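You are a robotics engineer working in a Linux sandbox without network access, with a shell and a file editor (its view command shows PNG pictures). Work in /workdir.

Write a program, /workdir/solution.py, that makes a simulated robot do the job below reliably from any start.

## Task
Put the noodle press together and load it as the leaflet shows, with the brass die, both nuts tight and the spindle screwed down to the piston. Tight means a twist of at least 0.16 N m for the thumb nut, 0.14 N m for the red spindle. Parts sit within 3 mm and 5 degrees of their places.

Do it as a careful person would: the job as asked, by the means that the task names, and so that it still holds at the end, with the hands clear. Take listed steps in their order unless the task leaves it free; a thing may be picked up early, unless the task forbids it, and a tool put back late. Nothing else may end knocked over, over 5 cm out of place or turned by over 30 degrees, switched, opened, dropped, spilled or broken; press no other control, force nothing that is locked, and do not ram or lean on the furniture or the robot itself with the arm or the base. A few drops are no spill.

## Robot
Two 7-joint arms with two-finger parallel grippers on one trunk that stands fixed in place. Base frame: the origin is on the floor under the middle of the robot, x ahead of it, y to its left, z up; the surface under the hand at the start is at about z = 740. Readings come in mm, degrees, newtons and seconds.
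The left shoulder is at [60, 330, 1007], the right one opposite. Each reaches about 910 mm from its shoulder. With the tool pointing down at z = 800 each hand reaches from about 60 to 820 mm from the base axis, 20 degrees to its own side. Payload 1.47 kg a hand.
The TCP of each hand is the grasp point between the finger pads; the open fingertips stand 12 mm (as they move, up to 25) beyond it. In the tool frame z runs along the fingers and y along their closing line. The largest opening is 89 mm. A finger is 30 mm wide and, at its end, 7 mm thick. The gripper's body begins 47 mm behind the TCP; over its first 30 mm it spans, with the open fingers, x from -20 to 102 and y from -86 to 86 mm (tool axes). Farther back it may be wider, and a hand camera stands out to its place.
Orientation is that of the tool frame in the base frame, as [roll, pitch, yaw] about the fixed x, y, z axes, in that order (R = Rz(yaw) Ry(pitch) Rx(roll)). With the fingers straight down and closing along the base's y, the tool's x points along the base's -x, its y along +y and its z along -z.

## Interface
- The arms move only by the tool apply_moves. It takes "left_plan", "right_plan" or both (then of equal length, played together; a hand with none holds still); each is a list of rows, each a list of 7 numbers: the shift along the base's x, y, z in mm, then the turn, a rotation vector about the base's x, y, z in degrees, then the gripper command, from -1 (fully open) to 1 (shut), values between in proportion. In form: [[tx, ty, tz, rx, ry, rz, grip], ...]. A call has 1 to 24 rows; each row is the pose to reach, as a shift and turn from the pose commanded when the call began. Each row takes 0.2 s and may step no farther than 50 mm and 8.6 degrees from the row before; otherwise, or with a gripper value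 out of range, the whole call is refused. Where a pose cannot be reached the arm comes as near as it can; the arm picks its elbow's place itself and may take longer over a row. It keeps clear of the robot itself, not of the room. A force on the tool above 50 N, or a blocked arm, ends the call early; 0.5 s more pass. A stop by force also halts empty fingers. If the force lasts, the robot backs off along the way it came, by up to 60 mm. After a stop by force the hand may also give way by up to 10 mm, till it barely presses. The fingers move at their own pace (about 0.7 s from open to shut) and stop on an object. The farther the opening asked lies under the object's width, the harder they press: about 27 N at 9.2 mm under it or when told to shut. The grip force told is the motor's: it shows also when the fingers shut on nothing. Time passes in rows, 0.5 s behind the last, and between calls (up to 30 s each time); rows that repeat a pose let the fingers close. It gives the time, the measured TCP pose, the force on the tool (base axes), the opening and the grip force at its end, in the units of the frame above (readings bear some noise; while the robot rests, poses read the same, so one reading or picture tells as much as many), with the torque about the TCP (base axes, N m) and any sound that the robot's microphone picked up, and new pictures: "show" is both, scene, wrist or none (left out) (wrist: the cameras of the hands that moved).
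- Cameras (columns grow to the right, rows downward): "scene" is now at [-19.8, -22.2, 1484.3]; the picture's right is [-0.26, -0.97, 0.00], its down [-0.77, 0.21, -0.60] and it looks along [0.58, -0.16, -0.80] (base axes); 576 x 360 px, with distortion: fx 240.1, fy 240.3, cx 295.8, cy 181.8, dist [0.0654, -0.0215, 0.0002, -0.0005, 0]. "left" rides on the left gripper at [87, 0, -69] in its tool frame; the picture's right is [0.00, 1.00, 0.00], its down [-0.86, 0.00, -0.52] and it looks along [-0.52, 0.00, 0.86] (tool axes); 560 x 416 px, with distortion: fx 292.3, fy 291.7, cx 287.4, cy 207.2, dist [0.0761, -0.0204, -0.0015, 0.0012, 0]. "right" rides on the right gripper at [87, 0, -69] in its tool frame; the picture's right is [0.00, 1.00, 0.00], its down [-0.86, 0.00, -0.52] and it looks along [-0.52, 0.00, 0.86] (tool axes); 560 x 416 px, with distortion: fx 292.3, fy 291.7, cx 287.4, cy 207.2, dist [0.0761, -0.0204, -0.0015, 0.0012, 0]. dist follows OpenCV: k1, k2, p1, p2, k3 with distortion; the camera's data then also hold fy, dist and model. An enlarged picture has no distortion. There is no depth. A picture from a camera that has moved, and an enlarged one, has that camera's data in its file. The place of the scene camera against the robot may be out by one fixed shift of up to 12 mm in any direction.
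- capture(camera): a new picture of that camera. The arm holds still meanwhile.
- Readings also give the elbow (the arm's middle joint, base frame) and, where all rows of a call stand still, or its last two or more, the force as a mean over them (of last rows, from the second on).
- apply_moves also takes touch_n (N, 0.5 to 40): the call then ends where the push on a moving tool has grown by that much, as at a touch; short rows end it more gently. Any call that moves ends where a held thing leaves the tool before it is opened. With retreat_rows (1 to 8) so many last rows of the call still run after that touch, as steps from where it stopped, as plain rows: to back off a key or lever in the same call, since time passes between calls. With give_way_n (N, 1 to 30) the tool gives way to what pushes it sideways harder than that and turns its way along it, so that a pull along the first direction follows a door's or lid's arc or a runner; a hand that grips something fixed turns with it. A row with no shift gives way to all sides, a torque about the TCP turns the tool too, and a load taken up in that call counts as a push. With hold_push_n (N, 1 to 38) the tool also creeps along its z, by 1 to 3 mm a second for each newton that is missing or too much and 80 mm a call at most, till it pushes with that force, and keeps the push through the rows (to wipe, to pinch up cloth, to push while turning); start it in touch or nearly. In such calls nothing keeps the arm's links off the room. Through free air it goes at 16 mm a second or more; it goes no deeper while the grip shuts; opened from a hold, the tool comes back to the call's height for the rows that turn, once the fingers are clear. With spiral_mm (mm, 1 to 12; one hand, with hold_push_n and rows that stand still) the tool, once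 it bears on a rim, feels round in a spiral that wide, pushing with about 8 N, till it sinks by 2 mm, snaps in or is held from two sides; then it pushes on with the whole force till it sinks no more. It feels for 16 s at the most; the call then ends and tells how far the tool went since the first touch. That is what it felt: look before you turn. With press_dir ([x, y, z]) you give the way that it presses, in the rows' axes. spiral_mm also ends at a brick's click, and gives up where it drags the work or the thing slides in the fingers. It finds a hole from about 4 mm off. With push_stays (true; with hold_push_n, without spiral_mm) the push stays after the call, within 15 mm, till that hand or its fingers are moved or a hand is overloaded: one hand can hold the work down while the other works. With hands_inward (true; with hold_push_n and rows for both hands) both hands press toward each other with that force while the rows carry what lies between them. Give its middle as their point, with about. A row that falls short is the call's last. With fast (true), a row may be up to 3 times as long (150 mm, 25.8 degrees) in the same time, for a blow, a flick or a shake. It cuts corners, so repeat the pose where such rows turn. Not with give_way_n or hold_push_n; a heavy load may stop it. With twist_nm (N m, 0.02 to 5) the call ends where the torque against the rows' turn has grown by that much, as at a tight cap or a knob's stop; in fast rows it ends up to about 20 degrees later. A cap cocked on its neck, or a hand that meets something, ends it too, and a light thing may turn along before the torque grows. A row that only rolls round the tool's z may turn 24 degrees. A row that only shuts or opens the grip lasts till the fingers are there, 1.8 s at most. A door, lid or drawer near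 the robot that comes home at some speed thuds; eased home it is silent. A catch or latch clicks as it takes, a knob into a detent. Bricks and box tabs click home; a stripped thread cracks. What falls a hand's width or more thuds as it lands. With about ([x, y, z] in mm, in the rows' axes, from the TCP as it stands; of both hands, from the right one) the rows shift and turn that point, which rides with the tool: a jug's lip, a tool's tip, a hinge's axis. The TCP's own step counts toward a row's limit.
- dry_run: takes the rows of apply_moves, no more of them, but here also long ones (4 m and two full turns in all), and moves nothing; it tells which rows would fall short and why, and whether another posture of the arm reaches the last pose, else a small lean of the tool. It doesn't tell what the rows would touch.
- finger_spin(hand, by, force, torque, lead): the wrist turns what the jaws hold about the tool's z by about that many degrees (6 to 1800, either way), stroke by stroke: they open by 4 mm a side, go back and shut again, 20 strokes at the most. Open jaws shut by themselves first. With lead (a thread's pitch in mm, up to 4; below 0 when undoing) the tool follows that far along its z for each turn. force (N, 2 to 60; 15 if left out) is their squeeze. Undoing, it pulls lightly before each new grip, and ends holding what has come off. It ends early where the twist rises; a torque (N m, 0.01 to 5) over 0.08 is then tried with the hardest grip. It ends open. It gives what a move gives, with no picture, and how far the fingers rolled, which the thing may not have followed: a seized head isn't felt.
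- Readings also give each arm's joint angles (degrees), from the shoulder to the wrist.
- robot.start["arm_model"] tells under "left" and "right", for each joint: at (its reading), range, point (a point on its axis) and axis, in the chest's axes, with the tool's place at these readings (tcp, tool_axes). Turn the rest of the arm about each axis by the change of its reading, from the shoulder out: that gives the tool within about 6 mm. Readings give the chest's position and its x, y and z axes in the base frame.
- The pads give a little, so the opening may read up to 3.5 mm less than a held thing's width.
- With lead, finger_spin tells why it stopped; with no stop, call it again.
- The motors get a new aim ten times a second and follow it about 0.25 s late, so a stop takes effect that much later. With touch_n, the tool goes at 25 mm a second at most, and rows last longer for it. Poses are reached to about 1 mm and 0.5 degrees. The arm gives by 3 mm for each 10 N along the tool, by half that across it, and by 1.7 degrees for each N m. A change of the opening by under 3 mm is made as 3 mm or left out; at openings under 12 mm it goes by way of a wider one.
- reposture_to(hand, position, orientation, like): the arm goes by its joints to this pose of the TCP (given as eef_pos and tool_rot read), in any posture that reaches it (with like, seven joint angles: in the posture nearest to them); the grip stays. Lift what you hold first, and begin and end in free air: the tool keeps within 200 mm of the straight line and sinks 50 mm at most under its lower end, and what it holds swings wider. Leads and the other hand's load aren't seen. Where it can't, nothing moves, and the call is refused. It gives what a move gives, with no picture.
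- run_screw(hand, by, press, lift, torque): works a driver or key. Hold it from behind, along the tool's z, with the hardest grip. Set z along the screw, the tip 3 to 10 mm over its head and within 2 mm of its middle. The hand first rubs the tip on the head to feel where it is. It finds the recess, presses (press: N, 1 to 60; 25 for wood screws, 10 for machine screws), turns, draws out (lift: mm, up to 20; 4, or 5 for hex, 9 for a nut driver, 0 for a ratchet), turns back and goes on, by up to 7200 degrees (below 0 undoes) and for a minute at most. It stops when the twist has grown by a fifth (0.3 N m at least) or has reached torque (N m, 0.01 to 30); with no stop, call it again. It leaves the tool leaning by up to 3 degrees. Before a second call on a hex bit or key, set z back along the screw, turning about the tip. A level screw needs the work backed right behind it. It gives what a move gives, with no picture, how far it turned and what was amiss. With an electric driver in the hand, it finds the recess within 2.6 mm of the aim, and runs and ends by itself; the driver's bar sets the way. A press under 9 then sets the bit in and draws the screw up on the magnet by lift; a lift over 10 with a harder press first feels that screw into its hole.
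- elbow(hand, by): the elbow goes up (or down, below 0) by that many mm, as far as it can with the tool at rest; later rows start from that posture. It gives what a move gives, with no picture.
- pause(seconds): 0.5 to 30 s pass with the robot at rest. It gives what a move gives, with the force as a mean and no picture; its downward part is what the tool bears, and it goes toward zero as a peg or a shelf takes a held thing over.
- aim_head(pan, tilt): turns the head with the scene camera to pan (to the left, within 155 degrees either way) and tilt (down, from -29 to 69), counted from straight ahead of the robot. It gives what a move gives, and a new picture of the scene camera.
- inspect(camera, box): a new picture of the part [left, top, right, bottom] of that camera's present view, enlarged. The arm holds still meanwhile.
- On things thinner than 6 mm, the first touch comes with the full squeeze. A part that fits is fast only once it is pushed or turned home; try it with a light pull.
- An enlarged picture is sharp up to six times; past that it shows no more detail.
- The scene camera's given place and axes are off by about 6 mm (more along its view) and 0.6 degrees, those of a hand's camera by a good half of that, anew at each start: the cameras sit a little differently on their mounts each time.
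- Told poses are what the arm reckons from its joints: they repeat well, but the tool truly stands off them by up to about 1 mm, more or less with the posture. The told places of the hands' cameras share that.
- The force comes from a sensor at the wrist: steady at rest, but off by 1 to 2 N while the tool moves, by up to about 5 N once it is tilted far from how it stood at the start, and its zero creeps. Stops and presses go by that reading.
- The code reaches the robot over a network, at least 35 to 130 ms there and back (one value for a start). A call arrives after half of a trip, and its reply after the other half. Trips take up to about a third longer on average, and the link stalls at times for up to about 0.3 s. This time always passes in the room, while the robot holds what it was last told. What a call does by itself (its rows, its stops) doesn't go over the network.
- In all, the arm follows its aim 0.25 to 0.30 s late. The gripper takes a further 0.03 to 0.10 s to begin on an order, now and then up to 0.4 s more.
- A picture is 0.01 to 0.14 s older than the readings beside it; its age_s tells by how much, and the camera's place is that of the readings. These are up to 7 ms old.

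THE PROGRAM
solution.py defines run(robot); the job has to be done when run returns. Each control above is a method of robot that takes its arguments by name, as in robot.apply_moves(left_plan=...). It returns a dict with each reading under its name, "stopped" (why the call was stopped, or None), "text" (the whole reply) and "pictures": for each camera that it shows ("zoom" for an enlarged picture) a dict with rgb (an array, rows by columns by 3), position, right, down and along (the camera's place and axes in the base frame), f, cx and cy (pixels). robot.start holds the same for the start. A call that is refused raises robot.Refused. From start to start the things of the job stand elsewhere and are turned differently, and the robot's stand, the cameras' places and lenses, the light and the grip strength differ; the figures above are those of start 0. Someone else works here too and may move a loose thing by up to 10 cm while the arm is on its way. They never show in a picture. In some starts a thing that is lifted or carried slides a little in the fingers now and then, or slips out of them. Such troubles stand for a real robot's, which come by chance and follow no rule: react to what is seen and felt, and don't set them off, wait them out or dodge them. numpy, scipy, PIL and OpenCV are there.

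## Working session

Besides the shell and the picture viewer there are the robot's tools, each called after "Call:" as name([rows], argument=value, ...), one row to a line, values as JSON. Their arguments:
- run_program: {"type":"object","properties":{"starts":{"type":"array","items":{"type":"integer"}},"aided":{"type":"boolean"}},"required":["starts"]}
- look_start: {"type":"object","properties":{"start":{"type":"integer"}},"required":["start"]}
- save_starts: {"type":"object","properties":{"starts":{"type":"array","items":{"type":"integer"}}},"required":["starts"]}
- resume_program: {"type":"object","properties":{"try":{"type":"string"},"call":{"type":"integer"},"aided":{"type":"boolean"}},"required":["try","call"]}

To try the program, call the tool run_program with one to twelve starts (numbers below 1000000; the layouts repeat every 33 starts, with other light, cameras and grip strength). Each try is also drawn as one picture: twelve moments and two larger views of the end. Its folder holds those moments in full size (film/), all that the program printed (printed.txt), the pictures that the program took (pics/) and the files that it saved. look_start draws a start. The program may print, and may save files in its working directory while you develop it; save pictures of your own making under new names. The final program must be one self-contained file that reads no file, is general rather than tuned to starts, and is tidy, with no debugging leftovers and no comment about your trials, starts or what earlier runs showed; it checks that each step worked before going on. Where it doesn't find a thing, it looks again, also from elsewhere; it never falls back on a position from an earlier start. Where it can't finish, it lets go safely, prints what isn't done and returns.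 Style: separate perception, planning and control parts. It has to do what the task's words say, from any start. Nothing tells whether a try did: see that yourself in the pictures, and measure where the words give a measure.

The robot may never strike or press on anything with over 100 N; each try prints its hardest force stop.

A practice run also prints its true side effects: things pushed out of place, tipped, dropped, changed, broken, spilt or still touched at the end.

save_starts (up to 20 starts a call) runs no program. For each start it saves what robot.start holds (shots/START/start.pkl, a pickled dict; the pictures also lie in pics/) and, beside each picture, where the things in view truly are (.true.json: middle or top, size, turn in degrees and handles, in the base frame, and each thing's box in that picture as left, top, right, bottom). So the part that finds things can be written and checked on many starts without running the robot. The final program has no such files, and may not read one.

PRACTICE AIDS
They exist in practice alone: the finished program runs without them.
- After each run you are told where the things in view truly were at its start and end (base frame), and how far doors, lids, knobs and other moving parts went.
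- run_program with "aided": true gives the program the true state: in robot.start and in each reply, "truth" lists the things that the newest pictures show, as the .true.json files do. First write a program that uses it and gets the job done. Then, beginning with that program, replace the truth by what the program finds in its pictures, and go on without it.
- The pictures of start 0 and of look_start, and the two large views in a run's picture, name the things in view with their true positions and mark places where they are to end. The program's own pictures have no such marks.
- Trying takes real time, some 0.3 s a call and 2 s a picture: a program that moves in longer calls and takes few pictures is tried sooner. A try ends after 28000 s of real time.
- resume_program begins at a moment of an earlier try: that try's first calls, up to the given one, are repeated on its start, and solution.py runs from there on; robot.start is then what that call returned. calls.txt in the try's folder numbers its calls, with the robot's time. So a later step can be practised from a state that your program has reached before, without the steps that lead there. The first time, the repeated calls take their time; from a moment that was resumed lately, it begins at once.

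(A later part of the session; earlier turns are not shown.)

```bash
cd /workdir; cat src/4_control.py
```

```text
# ======================================================================================
# Control
# ======================================================================================

ROWS_PER_CALL = 24
GIVE = np.array([0.15, 0.15, 0.3])  # mm that the tool gives for each newton, in its own axes
TWIST_GIVE = 1.7  # degrees for each N m


class Rig:
    """The robot with its latest readings."""

    def __init__(self, robot):
        self.robot, self.readings = robot, robot.start
        self.hands = {side: Hand(self, side) for side in SIDES}
        self.head, self.head_error = None, np.eye(4)

    def call(self, name, **arguments):
        try:
            reply = getattr(self.robot, name)(**arguments)
        except self.robot.Refused as refusal:
            raise Trouble(f"{name} was refused: {refusal}") from None
        if "left_eef_pos" in reply:
            self.readings = reply
        return reply

    def picture(self, camera, box, error):
        view = View.of(self.call("inspect", camera=camera, box=[int(round(edge)) for edge in box])["pictures"]["zoom"])
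        view.camera = view.camera @ error
        return view

    def size_of(self, camera):
        return np.array(np.shape(self.robot.start["pictures"][camera]["rgb"])[1::-1], float)

    def enlarged(self, camera, frame, error, points=None, margin=0.0):
        """A picture of a camera that stands at a frame, enlarged to some points and a margin in mm around them."""
        lens, size = self.robot.start["pictures"][camera], self.size_of(camera)
        if points is None:
            return self.picture(camera, (0, 0, *size), error)
        seen = carry(inverse(frame), points)
        depths = np.maximum(seen[:, 2:], 30.0)
        pixels = np.clip((lens["cx"], lens["cy"]) + lens["f"] * seen[:, :2] / depths, 0, size)
        span = np.ptp(pixels, axis=0) + 2 * (margin + 3) * lens["f"] / depths.min()
        half = size * np.clip((span / size).max(), 1 / 6, 1) / 2
        middle = np.clip((pixels.min(0) + pixels.max(0)) / 2, half, size - half)
        return self.picture(camera, np.append(middle - half, middle + half), error)

    def head_picture(self, points=None, margin=0.0):
        return self.enlarged("scene", self.head.camera @ self.head_error, self.head_error, points, margin)

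    def aim_head(self):
        self.head = View.of(self.call("aim_head", pan=0, tilt=52)["pictures"]["scene"])

    def head_close(self):
        """One sharp picture of the work area, joined from enlarged tiles."""
        (near, right), (far, left) = WORK_AREA
        corners = self.head.project([(near, left, TABLE_Z), (near, right, TABLE_Z), (far + 20, 0, TABLE_Z + 90), (near, 0, TABLE_Z)])
        columns, rows = self.size_of("scene")
        first, last, top, bottom = max(corners[0, 0], 0), min(corners[1, 0], columns), corners[2, 1], corners[3, 1]
        width = max((last - first + 12) / 3, (bottom - top + 6) / 2 * columns / rows)
        height = width * rows / columns
        return View.joined([self.picture("scene", (column, row, column + width, row + height), self.head_error)
                            for row in (top, bottom - height) for column in np.linspace(first, last - width, 3)])


class Hand:
    """One arm with its gripper and camera; load is what it holds, as a Thing in the tool frame."""

    def __init__(self, rig, side):
        self.rig, self.side = rig, side
        self.asked, self.load, self.free = FULL_OPENING, None, None
        self.camera_error = np.eye(4)

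    def _reading(self, name):
        return np.array(self.rig.readings[f"{self.side}_{name}"], float)

    @property
    def tool(self):
        return pose(self._reading("eef_pos"), Rotation.from_euler("xyz", self._reading("tool_rot"), degrees=True).as_matrix())

    @property
    def opening(self):
        return float(self._reading("grip_width"))

    @property
    def joints(self):
        return self._reading("joint angles")

    @property
    def fingers(self):
        return fingers_at(self.tool, self.opening)

    @property
    def balls(self):
        return arm_balls(self.side, self.tool, self.opening, self.load)

    @property
    def held(self):
        """The load where it is now."""
        return Thing(self.load.shape, self.tool @ self.load.frame)

    def picture(self, points=None, margin=0.0):
        return self.rig.enlarged(self.side, self.tool @ CAMERA_AT @ self.camera_error, self.camera_error, points, margin)

    # --- motions ---

    def play(self, rows, **guards):
        """Plays rows of shift, turn and opening; tells whether a guard has ended them."""
        plan = [[*map(float, row[:6]), float(np.clip(1 - 2 * row[6] / FULL_OPENING, -1, 1))] for row in rows]
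        stop = self.rig.call("apply_moves", **{f"{self.side}_plan": plan}, **guards)["stopped"]
        if stop and "left the tool" in stop and self.load is not None:
            raise Trouble(f"the {self.load.shape.name} slipped in the {self.side} hand")
        if stop and not ("asked" in stop or "left the tool" in stop or "spiral_mm" in guards):
            raise Trouble(f"the {self.side} arm stopped: {stop}")
        return bool(stop)

    def follow(self, tools, rest=0, **guards):
        """Goes through tool poses, one per row, and rests at the last."""
        origin, tools = self.tool, list(tools) + [tools[-1]] * rest
        for first in range(0, len(tools), ROWS_PER_CALL):
            part = tools[first:first + ROWS_PER_CALL]
            rows = [[*(tool[:3, 3] - origin[:3, 3]), *rotation_vector(tool[:3, :3] @ origin[:3, :3].T), self.asked] for tool in part]
            if self.play(rows, **guards):
                return True
            origin = part[-1]
        return False

    def straight(self, tool, step=20.0, rest=0, **guards):
        """Goes straight to a pose nearby."""
        start = self.tool
        shift, vector = tool[:3, 3] - start[:3, 3], rotation_vector(tool[:3, :3] @ start[:3, :3].T)
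        count = max(1, math.ceil(length(shift) / step), math.ceil(length(vector) / 4))
        return self.follow([pose(start[:3, 3] + shift * k / count, rotation(vector * k / count) @ start[:3, :3])
                            for k in range(1, count + 1)], rest, **guards)

    def travel(self, route):
        """Follows a planned route to its end; where the wrist swings far, it goes in stages, so that the arm keeps its posture."""
        tools = poses_along(self.side, route, 42.0 if self.load is None else 32.0, 7.5, eased=True)
        twists = Postures(self.side, tools).joints[:, 4]
        stages = np.abs(np.diff(twists, prepend=twists[0])).cumsum() // 45
        for stage in np.unique(stages):
            end = tools[stages == stage][-1]
            self.follow(tools[stages == stage], rest=1)
            if self.misses(end, 6.0, 3.0) or np.abs(self.joints - Postures(self.side, end).readings).max() > 18:
                self.reposture(end)
            if self.misses(end, 6.0, 3.0):
                raise Trouble(f"the {self.side} hand fell short of its aim")

    def misses(self, tool, shift, angle):
        miss = inverse(tool) @ self.tool
        return length(miss[:3, 3]) > shift or length(rotation_vector(miss[:3, :3])) > angle

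    def reposture(self, tool):
        """Brings the arm into the posture that the plans count on; if it finds no way there, the elbow is raised first."""
        posture = Postures(self.side, tool)
        aim = {"hand": self.side, "position": tool[:3, 3].tolist(), "like": posture.readings.tolist(),
               "orientation": Rotation.from_matrix(tool[:3, :3]).as_euler("xyz", degrees=True).tolist()}
        try:
            self.rig.call("reposture_to", **aim)
        except Trouble:
            self.rig.call("elbow", hand=self.side, by=float(np.clip(posture.elbow[2] - self._reading("elbow")[2], 20, 200)))
            self.rig.call("reposture_to", **aim)

    def set_opening(self, opening):
        self.asked = opening
        self.play([[0, 0, 0, 0, 0, 0, opening]] * 2)

    def pinch_softly(self, width):
        """Squeezes something soft just enough to carry it."""
        self.set_opening(width - 6.8)
        self.rest()
        trace("   soft", self.opening, self._reading("gripper_force"))
        if self._reading("gripper_force") < 1.6:
            self.set_opening(self.asked - 3.0)

    def rest(self):
        self.set_opening(self.asked)

    def is_holding(self):
        self.rest()
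        return self.opening > 3.5 and self._reading("gripper_force") > 1.0

    def close_on(self, shape, tool, width):
        """Comes along the tool's axis to a pose and grips a thing of some width there."""
        self.straight(backed(tool, HOVER - 15))
        if self.straight(tool, 5, touch_n=5.0) and self.misses(tool, 3, 3):
            self.straight(backed(tool, HOVER))
            raise Trouble(f"the fingers met something on their way to the {shape.name}")
        self.straight(tool)
        self.tare()
        if shape is DOUGH:
            self.pinch_softly(width)
        else:
            self.set_opening(0.0)
        trace("closed", shape.name, self.opening, self._reading("gripper_force"), "push", self.push)
        if abs(self.opening - width) > (11.0 if shape is DOUGH else 6.0):
            self.set_opening(roomy_opening(width))
            self.straight(backed(tool, HOVER))
            raise Trouble(f"the fingers didn't close on the {shape.name}")

    def let_go(self):
        """Opens the fingers, if they grip, and draws back along the tool's axis."""
        soft, self.load = self.load is not None and self.load.shape is DOUGH, None
        if self.asked < self.opening - 1 or soft:
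            self.set_opening(roomy_opening(self.opening + 6 * soft))
        self.straight(backed(self.tool, HOVER), 15, rest=1)

    # --- feeling ---

    def tare(self):
        """Takes the present force and torque as those of a free tool."""
        self.rest()
        self.free = np.array([self._reading("ft_force"), self._reading("torque")]) @ self.tool[:3, :3]

    @property
    def push(self):
        return self._reading("ft_force") - self.tool[:3, :3] @ self.free[0]

    @property
    def twist(self):
        return self._reading("torque") - self.tool[:3, :3] @ self.free[1]

    def give_way(self, down_force, sideways=1.0):
        """Shifts and turns the tool so that it presses down with a force, and is relieved of what pushes it aside."""
        axes = self.tool[:3, :3]
        shift = axes @ (GIVE * (axes.T @ (self.push * (sideways, sideways, 1) - down_force * Z)))
        self.play([[*shift, 0, 0, sideways * TWIST_GIVE * self.twist[2], self.asked]] * 2)

    def feel_down(self, seat_height, narrows=()):
        """Sinks until the load touches something; it goes slowly at the narrows, given as heights above the seat."""
        here, heights = self.tool, [self.tool[2, 3] - seat_height]
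        while heights[-1] > -3.0:
            heights.append(heights[-1] - (1.5 if any(-3 < heights[-1] - narrow < 8 for narrow in (0, *narrows)) else 4.5))
        return self.follow([shifted(here, Z * (height - heights[0])) for height in heights[1:] or heights], touch_n=3.0)

    def ease_down(self, seat_height, hardest):
        """Presses the load on while giving way to the side; tells whether it has come loose or home."""
        heights = [self.tool[2, 3]]
        while len(heights) < 25:
            wanted = min(max(self.push[2], 0) + 6.0, hardest(heights[-1] - seat_height))
            self.give_way(wanted, 1.6)
            heights.append(self.tool[2, 3])
            trace("   ease", round(heights[-1] - seat_height, 1), self.push, self.twist)
            if heights[-1] < seat_height + 0.6 or (heights[0] - heights[-1] > 2 and self.push[2] < 2):
                return True
            if len(heights) > 4 and heights[-4] - heights[-1] < 0.25 and self.push[2] > wanted - 2.5:
                break
        return False

    def spiral_in(self):
        """Feels round for the hole under the load."""
        start = self.tool[2, 3]
        self.play([[0, 0, 0, 0, 0, 0, self.asked]] * 2, hold_push_n=9.0, press_dir=[0, 0, -1], spiral_mm=3.5)
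        trace("   spiral", self.tool[2, 3] - start)
        self.give_way(0.5)

    def lower(self, seat_height, narrows, snug=0.0):
        """Lowers the load until it bears on its seat or sticks; snug is the last stretch over which it needs a firm push."""
        gentle = 2.0 if self.load.shape is DOUGH else 10.0
        for _ in range(8):
            self.feel_down(seat_height, narrows)
            left = self.tool[2, 3] - seat_height
            trace("lower left", round(left, 2))
            if left <= 0.8:
                return
            loose = self.ease_down(seat_height, lambda height: 36.0 if height < snug else gentle)
            self.give_way(0.5)
            if not loose or self.tool[2, 3] < seat_height + 1.5:
                return

    def draw_out(self, height):
        """Lifts the load straight out of where it sticks."""
        for _ in range(4):
            if self.tool[2, 3] < height - 3:
                self.give_way(0.0)
                self.straight(shifted(self.tool, Z * (height - self.tool[2, 3])), 5, touch_n=12.0)

    # --- screwing ---

    def twist_about(self, centre):
        """The torque with which the load resists a clockwise turn about an upright axis."""
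        return self.twist[2] + np.cross(self.tool[:3, 3] - centre, self.push)[2] / 1000

    def turn_down(self, centre, angle, pitch, **guards):
        """Turns clockwise about an upright axis and follows a thread; gives the angle turned."""
        start = self.tool
        self.follow([shifted(turned_about(start, centre, Z * -part), Z * -pitch * part / 360)
                     for part in np.linspace(0, angle, 1 + math.ceil(angle / 8))[1:]], rest=0 if guards else 1, **guards)
        return (-rotation_vector(self.tool[:3, :3] @ start[:3, :3].T)[2] + 90) % 360 - 90

    def start_thread(self, centre, angle, thread):
        """Gives a load that sits on its thread a first turn under a light push, and tries with a light pull that it has caught."""
        for part in np.diff(np.linspace(0, angle, 1 + math.ceil(angle / 45))):
            self.give_way(4.0)
            self.turn_down(centre, part, thread.pitch, twist_nm=thread.torque)
            trace("   first turn", round(part), self.tool[2, 3], self.push, self.twist_about(centre))
        self.give_way(0.0)
        for _ in range(5):
            self.straight(shifted(self.tool, Z * 1.7), rest=1)
            trace("   pull", self.tool[2, 3], self.push)
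            if self.push[2] < -3.0:
                self.give_way(0.0)
                return
        raise Trouble(f"the {self.load.shape.name} doesn't catch its thread")

    def stroke(self, centre, angle, thread):
        """One stroke on a thread; gives the angle turned and, if it has come tight, the torque."""
        turned = 0.0
        while turned < angle - 4:
            turned += max(self.turn_down(centre, angle - turned, thread.pitch, twist_nm=0.6 * thread.torque), 1.0)
            self.rest()
            trace("   stroke", round(turned), "z", self.tool[2, 3], self.push, "twist", self.twist_about(centre))
            while turned < angle + 12 and (self.twist_about(centre) > 0.3 * thread.torque or turned < angle - 4):
                if self.twist_about(centre) >= thread.torque:
                    return turned, self.twist_about(centre)
                creep = 2.0 if self.twist_about(centre) < 0.65 * thread.torque else 1.0
                self.turn_down(centre, creep, thread.pitch)
                turned += creep
                trace("   creep", round(turned), self.push, "twist", self.twist_about(centre))
                if self.twist_about(centre) < 0.25 * thread.torque:
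                    break
        return turned, None

    def screw(self, thing, seat_height, angle, thread):
        """Screws a gripped thing down stroke by stroke, to about a height, until it is tight; gives the torque reached."""
        start, centre, sunk = self.tool, thing.centre, 0.0
        wide, travel = roomy_opening(self.opening), thing.frame[2, 3] - seat_height
        while sunk < travel + 4.0:
            before = self.tool
            self.give_way(1.5)
            start = shifted(start, (self.tool - before)[:3, 3] * (1, 1, 0))
            turned, torque = self.stroke(centre, angle, thread)
            sunk += thread.pitch * turned / 360
            thing.frame[2, 3] = seat_height + max(travel - sunk, 0)
            lever = np.eye(3) - rotation(Z * -turned)
            centre += lever.T @ self.push * GIVE[0] / (lever[0] @ lever[0] + 0.5)
            self.give_way(0.0)
            self.set_opening(wide)
            if torque:
                return torque
            grip = shifted(start, Z * -min(sunk, travel))
            self.follow([turned_about(grip, centre, Z * -part) for part in np.linspace(turned, 0, 1 + math.ceil(turned / 8))[1:]], rest=1)
            self.tare()
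            self.set_opening(0.0)
        raise Trouble(f"the {thing.shape.name} turns without coming tight")
```

```bash
cd /workdir; sed -n 1,280p src/5_job.py
```

```text
# ======================================================================================
# The job
# ======================================================================================

PARKED = {"left": (430, 400, 1230, 0, 0, 0), "right": (430, -300, 1230, 0, 0, 0)}
LIFT = 40.0

# A step of the leaflet: the part, what it sits on and where, how far above that it is set down, the heights above
# that at which it enters something, the last stretch over which it is a snug fit, and its thread.
Step = collections.namedtuple("Step", "shape base place fall narrows snug thread", defaults=(0.0, None))
Thread = collections.namedtuple("Thread", "pitch torque")
STEPS = [
    Step(DISH, STAND, (0, 0, 24.5), 0, (4,)),
    Step(CRADLE, STAND, (0, 0, 76), 0, (139, 112)),
    Step(DIE, CRADLE, (0, 0, 8), 0, (8,)),
    Step(BARREL, DIE, (0, 0, 12.7), 0, (7,)),
    Step(DOUGH, BARREL, (0, 0, 0), 32, (38,)),
    Step(PISTON, BARREL, (0, 0, 53), 0, (17,), snug=13),
    Step(BAR, STAND, (0, 0, 188), 0, (27,)),
    Step(NUT, STAND, (POST_X, 0, 202), 9, (4,), thread=Thread(1.5, 0.28)),
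    Step(NUT, STAND, (-POST_X, 0, 202), 9, (4,), thread=Thread(1.5, 0.28)),
    Step(SPINDLE, BAR, (0, 0, -4), 17, (4,), thread=Thread(4.0, 0.28)),
]


class Job:
    def __init__(self, robot):
        self.rig = Rig(robot)
        self.hands = self.rig.hands
        self.scene = None
        self.press = []  # the stand and the parts that are known to sit in it
        self.pending = None  # the part that has been set in but isn't checked yet
        self.last_seen = None  # where a part that has gone missing was last known to be
        self.doubted = []  # things that a look from above didn't confirm
        self.tries = collections.Counter()  # the grips tried in the present step, by hand and family
        self.failed_puts = 0  # with the present grip

    @property
    def stand(self):
        return self.press[0]

    def others(self, thing):
        return [other for other in self.scene.things if other is not thing]

    # --- getting about ---

    def go(self, hand, tool, opening=None):
        if opening is not None:
            hand.asked = opening
        width = hand.opening if hand.load is not None else max(hand.opening, hand.asked)
        other = self.hands[other_side(hand.side)]
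        hand.travel(plan_route(self.scene, hand.side, hand.tool, tool, width, hand.load, other.balls))

    def park(self, *hands):
        for hand in hands:
            parked = tool_of(hand.side, PARKED[hand.side])
            if hand.misses(parked, 20, 10):
                self.go(hand, parked)

    def take_turn(self, side):
        """The hand of a side, with the other one out of its way."""
        self.park(self.hands[other_side(side)])
        return self.hands[side]

    def unfold(self):
        """Brings both arms from any start into their easy posture, clear of the head's view."""
        for hand in sorted(self.hands.values(), key=lambda hand: hand.side == "left"):
            here = stance_of(hand.side, hand.tool)
            wound = hand.joints[6] * (1 if hand.side == "left" else -1)
            here[5] += 360 * round((wound - here[5]) / 360)
            above = np.array([here[0], max(here[1], PARKED["right"][1]), max(here[2], 1130), *here[3:]])
            hand.travel([here, above, np.array(PARKED[hand.side], float)])

    # --- getting to know the room ---

    def survey(self):
        self.unfold()
        self.rig.aim_head()
        wide = self.rig.head_picture()
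        self.scene = Scene(*find_room(wide))
        stands = search(wide, STAND, *WORK_AREA, self.scene.things, slack=6)
        if not stands:
            raise Trouble("the stand isn't in sight")
        self.press = stands[:1]
        self.stand.frame[2, 3] = TABLE_Z
        self.scene.things.append(self.stand)
        for side in sorted(SIDES, key=lambda side: -length(self.stand.centre - SHOULDERS[side])):
            if not any(self.calibrate_hand(self.take_turn(side)) for _ in range(3)):
                print(f"the {side} camera sees the stand poorly")
        self.park(*self.hands.values())
        close = self.rig.head_close()
        self.calibrate_head(close)
        close.camera, wide.camera = close.camera @ self.rig.head_error, wide.camera @ self.rig.head_error
        table, leaflets = find_room(wide)
        self.scene = Scene(table, leaflets + self.press)
        self.scene.things += find_missing(close, self.scene)
        show(close, self.scene.things, "head")

    def calibrate_head(self, view):
        """Finds how the head's camera truly sits from where it sees the stand."""
        place = self.stand.frame[:2, 3]
        seen = Scan(view, STAND, place - 50, place + 50).candidates(0, 1)[0]
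        rough = inverse(view.camera) @ shifted(view.camera, self.stand.frame[:3, 3] - seen.frame[:3, 3])
        results = []
        for ahead in (-12, 0, 12):
            first = rough @ pose(ahead * unit(carry(inverse(view.camera), self.stand.centre)))
            error, stand = calibrate([View(view.rgb, view.camera @ first, view.f, *view.centre)], [self.stand.frame],
                                     (0.5, 0.5, 0.1), (6, 6, 7, 0.4, 0.4, 0.4))
            results.append((stand.score, first @ error))
        self.rig.head_error = max(results, key=lambda result: result[0])[1]
        trace("head", self.rig.head_error[:3, 3], rotation_vector(self.rig.head_error[:3, :3]), [round(r[0], 2) for r in results])

    def calibrate_hand(self, hand):
        """Finds how the hand's camera truly sits, and where the stand is, from several views; tells whether they agree."""
        tools = varied(*viewpoints(self.scene, hand.side, self.stand.centre - 25 * Z, (290, 370, 470, 590)), 4)
        views, hiders = [], []
        for tool in sorted(tools, key=lambda tool: -stance_of(hand.side, tool)[5]):
            self.go(hand, tool, FULL_OPENING)
            views.append(hand.picture(self.stand.skin, 25))
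            hiders.append(hand.fingers)
        place = self.stand.centre[:2]
        guesses = [Scan(view, STAND, place - 130, place + 130).candidates(0, 1)[0].frame for view in views]
        error, stand = calibrate(views, guesses, (8, 8, 2), (3.5, 3.5, 6, 0.35, 0.35, 0.35), hiders)
        hand.camera_error = hand.camera_error @ error
        trace("calibrated", hand.side, hand.camera_error[:3, 3], rotation_vector(hand.camera_error[:3, :3]), stand.score, stand.frame[:3, 3], bearing(stand.frame[:3, 0]))
        self.stand.frame = stand.frame
        return stand.score > 0.42

    def loose(self, shape):
        return [thing for thing in self.scene.of(shape) if thing not in self.press]

    def is_doubted(self, thing):
        return any(other.shape is thing.shape and length(other.centre - thing.centre) < 15 for other in self.doubted)

    def forget(self, thing):
        """Counts a thing as missing, so that it is looked for anew."""
        self.scene.things.remove(thing)
        self.last_seen = thing.centre

    def look_from_elsewhere(self, target, distances, used=()):
        """Brings a hand to where its camera looks at a point, from another direction than the eyes used; gives that hand."""
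        options = []
        for side in SIDES:
            for tool, cost in zip(*viewpoints(self.scene, side, target, distances)):
                apart = min((angle_between(carry(tool, CAMERA_AT[:3, 3]) - target, eye - target) for eye in used), default=0)
                options.append((cost - min(apart, 50) / 10, side, tool))
        for _, side, tool in sorted(options, key=lambda option: option[0])[:5]:
            with contextlib.suppress(Trouble):
                self.go(self.take_turn(side), tool, FULL_OPENING)
                return self.hands[side]
        return None

    def lookouts(self):
        """Goes from one view of the table to the next: near the last trace, from the head, then all over.

        Each gives a picture, the rectangle to search in it, the camera's way to enlarge, and the fingers in view.
        """
        near = self.stand.centre if self.last_seen is None else self.last_seen
        places = [carry(self.stand.frame, (x, y, 0))[:2] for x, y in ((0, 130), (0, -130), (170, 0), (-170, 0))]
        places += list(itertools.product((380, 600, 800), range(-480, 600, 260)))
        places.sort(key=lambda place: length(place - near[:2]))
        for place in ([] if self.last_seen is None else [near[:2]]) + [None] + places:
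            if place is None:
                self.park(*self.hands.values())
                yield self.rig.head_close(), WORK_AREA, self.rig.head_picture, None
            elif self.scene.on_table(np.array([[*place, TABLE_Z]])):
                hand = self.look_from_elsewhere(np.append(place, TABLE_Z), (330, 420, 520))
                if hand:
                    yield hand.picture(), (np.subtract(place, 220), np.add(place, 220)), hand.picture, hand.fingers

    def find(self, shape):
        """Makes sure that a loose thing of a shape is known, and looks for one that has just gone missing."""
        if self.loose(shape) and self.last_seen is None:
            return
        for count, (view, area, enlarge, fingers) in enumerate(self.lookouts()):
            show(view, [], "search")
            for suspect in suspects(view, shape, area, self.scene, fingers, 3):
                close, place = enlarge(suspect.skin, 25), suspect.centre[:2]
                found = search(close, shape, place - 25, place + 25, self.scene.things, shape.tilts, 1, fingers, slack=1.5)[:1]
                trace("   suspect", suspect.centre, suspect.score, suspect.rank, [(round(lean(t.frame)), round(t.score, 2), round(t.rank, 2), round(t.colour, 2)) for t in found])
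                show(close, found, "suspect")
                if found and found[0].score > (0.6 if self.is_doubted(found[0]) else 0.5 if count < 7 else 0.4):
                    self.scene.things += found
                    self.last_seen = None
                    return
            if count > 0 and self.loose(shape):
                self.last_seen = None
                return
        raise Trouble(f"the {shape.name} is nowhere to be seen", final=True)

    # --- taking ---

    def look_for(self, hand, thing):
        """Measures a loose thing from above; tells whether it is in sight."""
        shape, place, others = thing.shape, thing.centre[:2], self.others(thing)
        view = hand.picture(thing.skin, 20)
        if thing.lies_on_table:
            found = search(view, shape, place - 20, place + 20, others, shape.tilts, 1, hand.fingers)
        else:
            found = [best_fit([view], shape, [thing.frame], (3, 3, 3, 5, 5, 4), hider(others, hand.fingers))]
        trace("look", thing.shape.name, [(t.centre - thing.centre, round(t.score, 2), round(getattr(t, "rank", 0), 2), round(getattr(t, "colour", 0), 2), round(lean(t.frame), 1)) for t in found])
        show(view, found[:1], "look")
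        if not found or found[0].score < 0.45:
            view = hand.picture()
            wider = search(view, shape, place - 130, place + 130, others, shape.tilts, 3, hand.fingers)
            trace("look wider", thing.shape.name, [(t.centre - thing.centre, round(t.score, 2), round(t.rank, 2), round(t.colour, 2), round(lean(t.frame), 1)) for t in wider])
            show(view, wider[:1], "look")
            found = [each for each in wider[:1] if length(each.centre - thing.centre) > 12 and each.score > 0.45] or found
        if found:
            thing.frame = nearest_twin(shape, found[0].frame, thing.frame)
        return bool(found)

    def pick(self, thing, way, rise):
        """Takes a thing with the hand and grip of a plan, and lifts it."""
        hand, grip = self.take_turn(way.side), way.grip
        planned = thing.frame = way.frames[0]
        self.tries[way.side, grip.family] += 1
        self.go(hand, backed(thing.frame @ grip.frame, HOVER), roomy_opening(grip.width))
        found_again = self.is_doubted(thing)
        if not self.look_for(hand, thing) and not found_again:
            self.forget(thing)
            self.doubted.append(thing)
            raise Trouble(f"the {thing.shape.name} isn't where it was seen")
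        if thing.shape is SPINDLE:
            thing.frame = rolled_like(thing.frame, planned)
        change = inverse(planned) @ thing.frame
        if length(change[:3, 3]) > 12 or length(rotation_vector(change[:3, :3])) > 15:
            raise Trouble(f"the {thing.shape.name} lies differently than seen before")
        self.doubted = [other for other in self.doubted if not found_again or other.shape is not thing.shape]
        hand.close_on(thing.shape, thing.frame @ grip.frame, grip.width)
        hand.load, self.failed_puts = Thing(thing.shape, inverse(hand.tool) @ thing.frame), 0
        self.scene.things.remove(thing)
        hand.straight(shifted(hand.tool, Z * rise), 10, rest=1)
        if self.measure_load(hand) > 12 or grip_depth(hand.load, hand.opening) < 4.5:
            self.lay_down(hand)
            raise Trouble(f"the {thing.shape.name} slid in the fingers and is taken anew")
        return hand

    def measure_load(self, hand, among=()):
        """Sees how the load sits in the fingers, and gives how far it has slid; among: things that may hide a part of it."""
        held = hand.held
        if held.shape is DOUGH:
            held.shape = model_dough(hand.opening / 39.4)
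        view, hidden_by = hand.picture(held.skin, 16), hider(among, hand.fingers)
        seen = fit_held(view, held, hand.tool, hidden_by)
        show(view, [seen], "load", hidden_by)
        trace("load", hand.tool[:3, :3].T @ (seen.centre - held.centre), hand.tool[:3, :3].T @ rotation_vector(seen.frame[:3, :3] @ held.frame[:3, :3].T), round(seen.score, 2), 'depth', grip_depth(Thing(seen.shape, inverse(hand.tool) @ seen.frame), hand.opening))
        if seen.score < 0.35:
            raise Trouble(f"the {held.shape.name} isn't seen in the {hand.side} hand")
        hand.load.frame = inverse(hand.tool) @ seen.frame
        return max(length(seen.centre - held.centre), angle_between(seen.frame[:3, 2], held.frame[:3, 2]))

    def present_holds(self, hand, frame, rise, **wishes):
        """The holds at a frame with the grip that a hand has on its load."""
        grip = Grip(inverse(hand.load.frame), hand.opening, 0, None)
        return Holds(self.scene, hand.load.shape, frame, Z * rise, grips=[grip], slack=0.7, **wishes)

    def lay_down(self, hand, spot=None):
        """Sets the load on the table, at a given frame or wherever that is easiest."""
        shape = hand.load.shape
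        spots = [spot] if spot is not None else [each for tilt in shape.tilts for each in free_spots(self.scene, shape, tilt, (), 5, hand.held.centre)]
        ways = [self.present_holds(hand, frame, LIFT).best(hand.side, 0) for frame in spots]
        ways = [(cost + length(frame[:3, 3] - hand.held.centre) / 60 + 3 * (abs(lean(frame) - shape.tilts[0]) > 10), frame) for cost, frame in ways]
        cost, frame = min(ways, key=lambda way: way[0], default=(np.inf, None))
        if not np.isfinite(cost):
            raise Trouble(f"there is no place to lay the {shape.name} down")
        self.go(hand, shifted(frame, Z * LIFT) @ inverse(hand.load.frame))
        self.measure_load(hand)
        tool = frame @ inverse(hand.load.frame)
        hand.straight(shifted(tool, Z * 15))
        hand.feel_down(tool[2, 3])
        self.scene.things.append(Thing(shape, frame))
        hand.let_go()

    def hand_over(self, giver, plan):
        """Passes the load to the other hand."""
        taker, grip = self.hands[other_side(giver.side)], plan.put.grip
        self.go(giver, plan.meeting @ inverse(giver.load.frame))
```

```bash
cd /workdir; sed -n 281,540p src/5_job.py
```

```text
        self.measure_load(giver)
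        self.go(taker, backed(giver.held.frame @ plan.second, HOVER), roomy_opening(grip.width))
        view = taker.picture(giver.held.skin, 12)
        seen = fit_thing([view], giver.held, (1.5, 1.5, 1.5, 1, 1, 1), hider([], giver.fingers))
        show(view, [seen], "handover")
        trace("handover", seen.centre - giver.held.centre, seen.score)
        seen.frame = seen.frame @ plan.second @ inverse(grip.frame)
        taker.close_on(seen.shape, seen.frame @ grip.frame, grip.width)
        taker.load = Thing(seen.shape, inverse(taker.tool) @ seen.frame)
        giver.let_go()
        self.park(giver)
        self.measure_load(taker)
        return taker

    def fetch(self, step):
        """Gets a step's part into a hand that can put it."""
        for hand in self.hands.values():
            if hand.load is not None:
                self.measure_load(hand)
                if self.failed_puts < 2:
                    return hand
                self.lay_down(hand)
        self.find(step.shape)
        for _ in range(4):
            thing, plan, rise = self.choose(step)
            if isinstance(plan, Carry):
                return self.pick(thing, plan, rise)
            hand = self.pick(thing, plan.take, rise)
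            if isinstance(plan, Handover):
                return self.hand_over(hand, plan)
            self.lay_down(hand, plan.take.frames[1])
        raise Trouble(f"the {step.shape.name} doesn't come to lie well")

    def choose(self, step):
        """The loose thing to take for a step, the plan for it, and how high it has to be lifted."""
        seat = self.seat_of(step, step.fall)
        for thing in sorted(self.loose(step.shape), key=lambda thing: length(thing.centre - seat[:3, 3]) + 10 * lean(thing.frame)):
            rise = LIFT if thing.lies_on_table else max(LIFT, seat[2, 3] + self.rise_for(step) - thing.frame[2, 3])
            plan = plan_fetch(self.scene, Holds(self.scene, thing.shape, thing.frame, Z * rise, [thing]).shun(self.tries),
                              Holds(self.scene, thing.shape, seat, Z * self.rise_for(step), [thing], **self.wishes_for(step)))
            if plan:
                return thing, plan, rise
        self.forget(thing)
        raise Trouble(f"no hand can bring the {step.shape.name} to its place")

    # --- putting ---

    def seat_of(self, step, above=0.0):
        base = next(thing for thing in self.press if thing.shape is step.base)
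        return pose(carry(base.frame, step.place) + Z * above, self.stand.frame[:3, :3])

    @staticmethod
    def rise_for(step):
        return max(step.narrows) + 15.0

    @staticmethod
    def wishes_for(step):
        return {"upright": 3.0 if step.shape is NUT else 1.0, "threaded": step.thread is not None}

    def measure_press(self, hand, riders=()):
        """Sees where the press stands, as the hand's camera has it from here."""
        parts = self.press + list(riders)
        view = hand.picture(np.vstack([thing.skin for thing in parts]), 10)
        hidden_by = hider(parts + ([hand.held] if hand.load else []), hand.fingers)

        def fit_from(start):
            move_together(parts, shifted(start, Z * (TABLE_Z - start[2, 3])))
            return fit_thing([view], self.stand, (2, 2, 0.7, 0, 0, 0.5), hidden_by, riders=parts[1:])
        known = self.stand.frame
        seen = fit_from(known)
        trace("press", seen.frame[:3, 3] - known[:3, 3], wrap(bearing(seen.frame[:3, 0]) - bearing(known[:3, 0])), round(seen.score, 2))
        if seen.score < 0.36:
            view = hand.picture()
            guesses = Scan(view, STAND, known[:2, 3] - 130, known[:2, 3] + 130).candidates(0, 2)
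            others = [fit_from(nearest_twin(STAND, fit_thing([view], guess, (5, 5, 0, 0, 0, 2), reach=14.0).frame, known)) for guess in guesses]
            trace("press wider", [(t.frame[:3, 3] - known[:3, 3], t.score) for t in others])
            seen = max([seen] + [other for other in others if other.score > max(seen.score + 0.08, 0.38)], key=lambda thing: thing.score)
        move_together(parts, seen.frame)
        show(view, parts, "press", hidden_by)
        if length(seen.frame[:3, 3] - known[:3, 3]) > 10 or angle_between(seen.frame[:3, 0], known[:3, 0]) > 5:
            raise Trouble("the press stands elsewhere than before")

    def put(self, hand, step):
        """Sets the load into its place in the press, or onto its thread, and lets go."""
        rise = self.rise_for(step)
        for extra in (0, 4, 8) if step.shape is DOUGH else (0,):
            cost, goal = self.present_holds(hand, self.seat_of(step, step.fall + extra), rise, **self.wishes_for(step)).best(hand.side, 0)
            if np.isfinite(cost):
                step = step._replace(fall=step.fall + extra, narrows=[narrow - extra for narrow in step.narrows])
                break
        else:
            self.failed_puts = 2
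            raise Trouble(f"the {step.shape.name} can't be put as it sits in the fingers")

        def aim(above):
            return nearest_twin(step.shape, self.seat_of(step, step.fall + above), goal) @ inverse(hand.load.frame)
        aside = 0.0 if step.shape.period != 180 else step.shape.skin[:, 1].max() + 12
        towards_arm = goal[:3, 1] * np.sign(goal[:3, 1] @ (SHOULDERS[hand.side] - goal[:3, 3]))
        self.failed_puts += 1
        self.go(hand, shifted(aim(rise), aside * towards_arm))
        if self.measure_load(hand) > 8:
            raise Trouble(f"the {step.shape.name} has slid in the fingers")
        self.measure_press(hand)
        hand.straight(aim(rise - 3))
        hand.straight(aim(rise - 7))
        try:
            self.insert(hand, step)
        except Trouble:
            if hand.is_holding():
                hand.draw_out(aim(rise)[2, 3])
            raise
        self.pending = Thing(step.shape, hand.held.frame if step.thread else self.seat_of(step))
        self.scene.things.append(self.pending)
        hand.let_go()

    def insert(self, hand, step):
        """Lowers the load into the press by feel, and sees that it is down and hasn't just crept up in the fingers."""
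        near_enough = 2.5 if step.snug else min(4.5, 0.55 * min(step.narrows))

        def height():
            return hand.held.frame[2, 3] - self.seat_of(step, step.fall)[2, 3]
        hand.tare()
        for attempt in range(1 if step.shape is DOUGH else 3):
            if attempt == 1 + bool(step.snug):
                hand.spiral_in()
                self.measure_load(hand, self.press)
            hand.lower(hand.tool[2, 3] - height(), step.narrows, step.snug)
            self.measure_load(hand, self.press)
            trace("inserted", height())
            if lean(hand.held.frame) > (15 if step.shape is DOUGH else 5):
                raise Trouble(f"the {step.shape.name} has caught on one side")
            if height() <= near_enough:
                break
        else:
            raise Trouble(f"the {step.shape.name} doesn't go in; it stays {height():.0f} mm too high")
        if step.thread:
            centre = hand.held.centre
            hand.start_thread(centre, free_turn(self.scene, hand.side, hand.tool, centre, hand.opening), step.thread)

    def tighten(self, thing, step):
        """Screws a part that sits on its thread down until it is tight."""
        travel = thing.frame[2, 3] - self.seat_of(step)[2, 3]
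        plan = plan_strokes(Holds(self.scene, step.shape, rolled_like(self.seat_of(step), thing.frame), Z * max(travel, 1), [thing]))
        trace("strokes", plan.side, plan.grip.family, plan.angle, round(plan.cost, 1), "travel", travel)
        hand, thing.frame = self.take_turn(plan.side), shifted(plan.frame, Z * travel)
        self.go(hand, backed(thing.frame @ plan.grip.frame, HOVER), roomy_opening(plan.grip.width))
        self.measure_press(hand, [thing])
        view = hand.picture(thing.skin, 15)
        seen = best_fit([view], step.shape, [thing.frame], (1.5, 1.5, 3, 0, 0, 10 if step.shape.period else 0), hider(self.press, hand.fingers))
        trace("on thread", seen.centre - thing.centre, seen.score)
        show(view, [seen], "thread")
        if seen.score < 0.35:
            self.give_up_pending(None)
        thing.frame = nearest_twin(step.shape, seen.frame, thing.frame)
        hand.close_on(step.shape, thing.frame @ plan.grip.frame, plan.grip.width)
        try:
            torque = hand.screw(thing, self.seat_of(step)[2, 3], plan.angle, step.thread)
        finally:
            hand.let_go()
        print(f"the {step.shape.name} is tight at {torque:.2f} N m")
        thing.frame = rolled_like(self.seat_of(step), thing.frame)

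    def confirm(self, thing, step):
        """Checks by sight that a part sits in its place; in doubt, it looks from elsewhere too."""
        hand, eyes = min(self.hands.values(), key=lambda hand: length(hand.tool[:3, 3] - thing.centre)), []
        for _ in range(3):
            self.measure_press(hand, [thing])
            view, hidden_by = hand.picture(thing.skin, 15), hider(self.press, hand.fingers)
            seen = best_fit([view], thing.shape, [thing.frame], (2, 2, 2.5, 2, 2, 10 if thing.shape is SPINDLE else 1), hidden_by)
            miss = seen.centre - thing.centre
            trace("placed", step.shape.name, self.stand.frame[:3, :3].T @ miss, lean(seen.frame), seen.score)
            show(view, [seen], "placed", hidden_by)
            if seen.score > 0.35 and np.abs(miss).max() < 3.0 and lean(seen.frame) < 4.5:
                thing.frame = shifted(thing.frame, miss * (0.5, 0.5, 0))
                return
            eyes.append(view.eye)
            hand = len(eyes) < 3 and self.look_from_elsewhere(thing.centre, (190, 260, 340), eyes)
            if not hand:
                break
        self.give_up_pending(seen if seen.score > 0.45 else None)

    def give_up_pending(self, seen):
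        """Counts the part that was set in as loose again: where it is seen, or else as missing."""
        thing, self.pending = self.pending, None
        if seen:
            thing.frame = seen.frame
        else:
            self.forget(thing)
        raise Trouble(f"the {thing.shape.name} doesn't sit in its place")

    # --- the course of the job ---

    def install(self, step):
        if self.pending is None:
            self.put(self.fetch(step), step)
        if step.thread:
            self.tighten(self.pending, step)
        self.confirm(self.pending, step)
        self.press.append(self.pending)
        self.pending = None
        self.tries.clear()

    def recover(self, step):
        """After a setback: finds out what the hands still hold, and draws the empty ones back."""
        for hand in self.hands.values():
            if hand.load is not None and not hand.is_holding():
                trace("lost", hand.load.shape.name, "at", hand.held.centre)
                held, seat = hand.held, self.seat_of(step, step.fall if step.thread else 0)
                if length((held.frame - seat)[:2, 3]) < 10:
                    self.pending = Thing(step.shape, seat)
                    self.scene.things.append(self.pending)
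                else:
                    self.last_seen = held.centre
                hand.let_go()
            elif hand.load is None and self.scene.hand_gap(hand.side, hand.tool[None], hand.opening)[0] < 8:
                hand.let_go()

    def complete(self):
        for step in STEPS[len(self.press) - 1:]:
            for setbacks in itertools.count():
                dump(self, len(self.press) - 1)
                try:
                    if setbacks:
                        self.recover(step)
                    self.install(step)
                    break
                except Trouble as trouble:
                    print(f"setback: {trouble}")
                    if trouble.final or setbacks >= 9:
                        raise

    def withdraw(self):
        """Lays down what the hands may hold, and takes them clear of the work."""
        for hand in self.hands.values():
            if hand.load is not None:
                with contextlib.suppress(Trouble):
                    self.lay_down(hand)
            with contextlib.suppress(Trouble):
                self.park(hand)


def run(robot):
    job = Job(robot)
    try:
        job.survey()
        job.complete()
        print("the press is put together and loaded")
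    except Trouble as trouble:
        print(f"stopped: {trouble}")
        print("not done: " + ", ".join(step.shape.name for step in STEPS[max(len(job.press) - 1, 0):]))
    job.withdraw()
```

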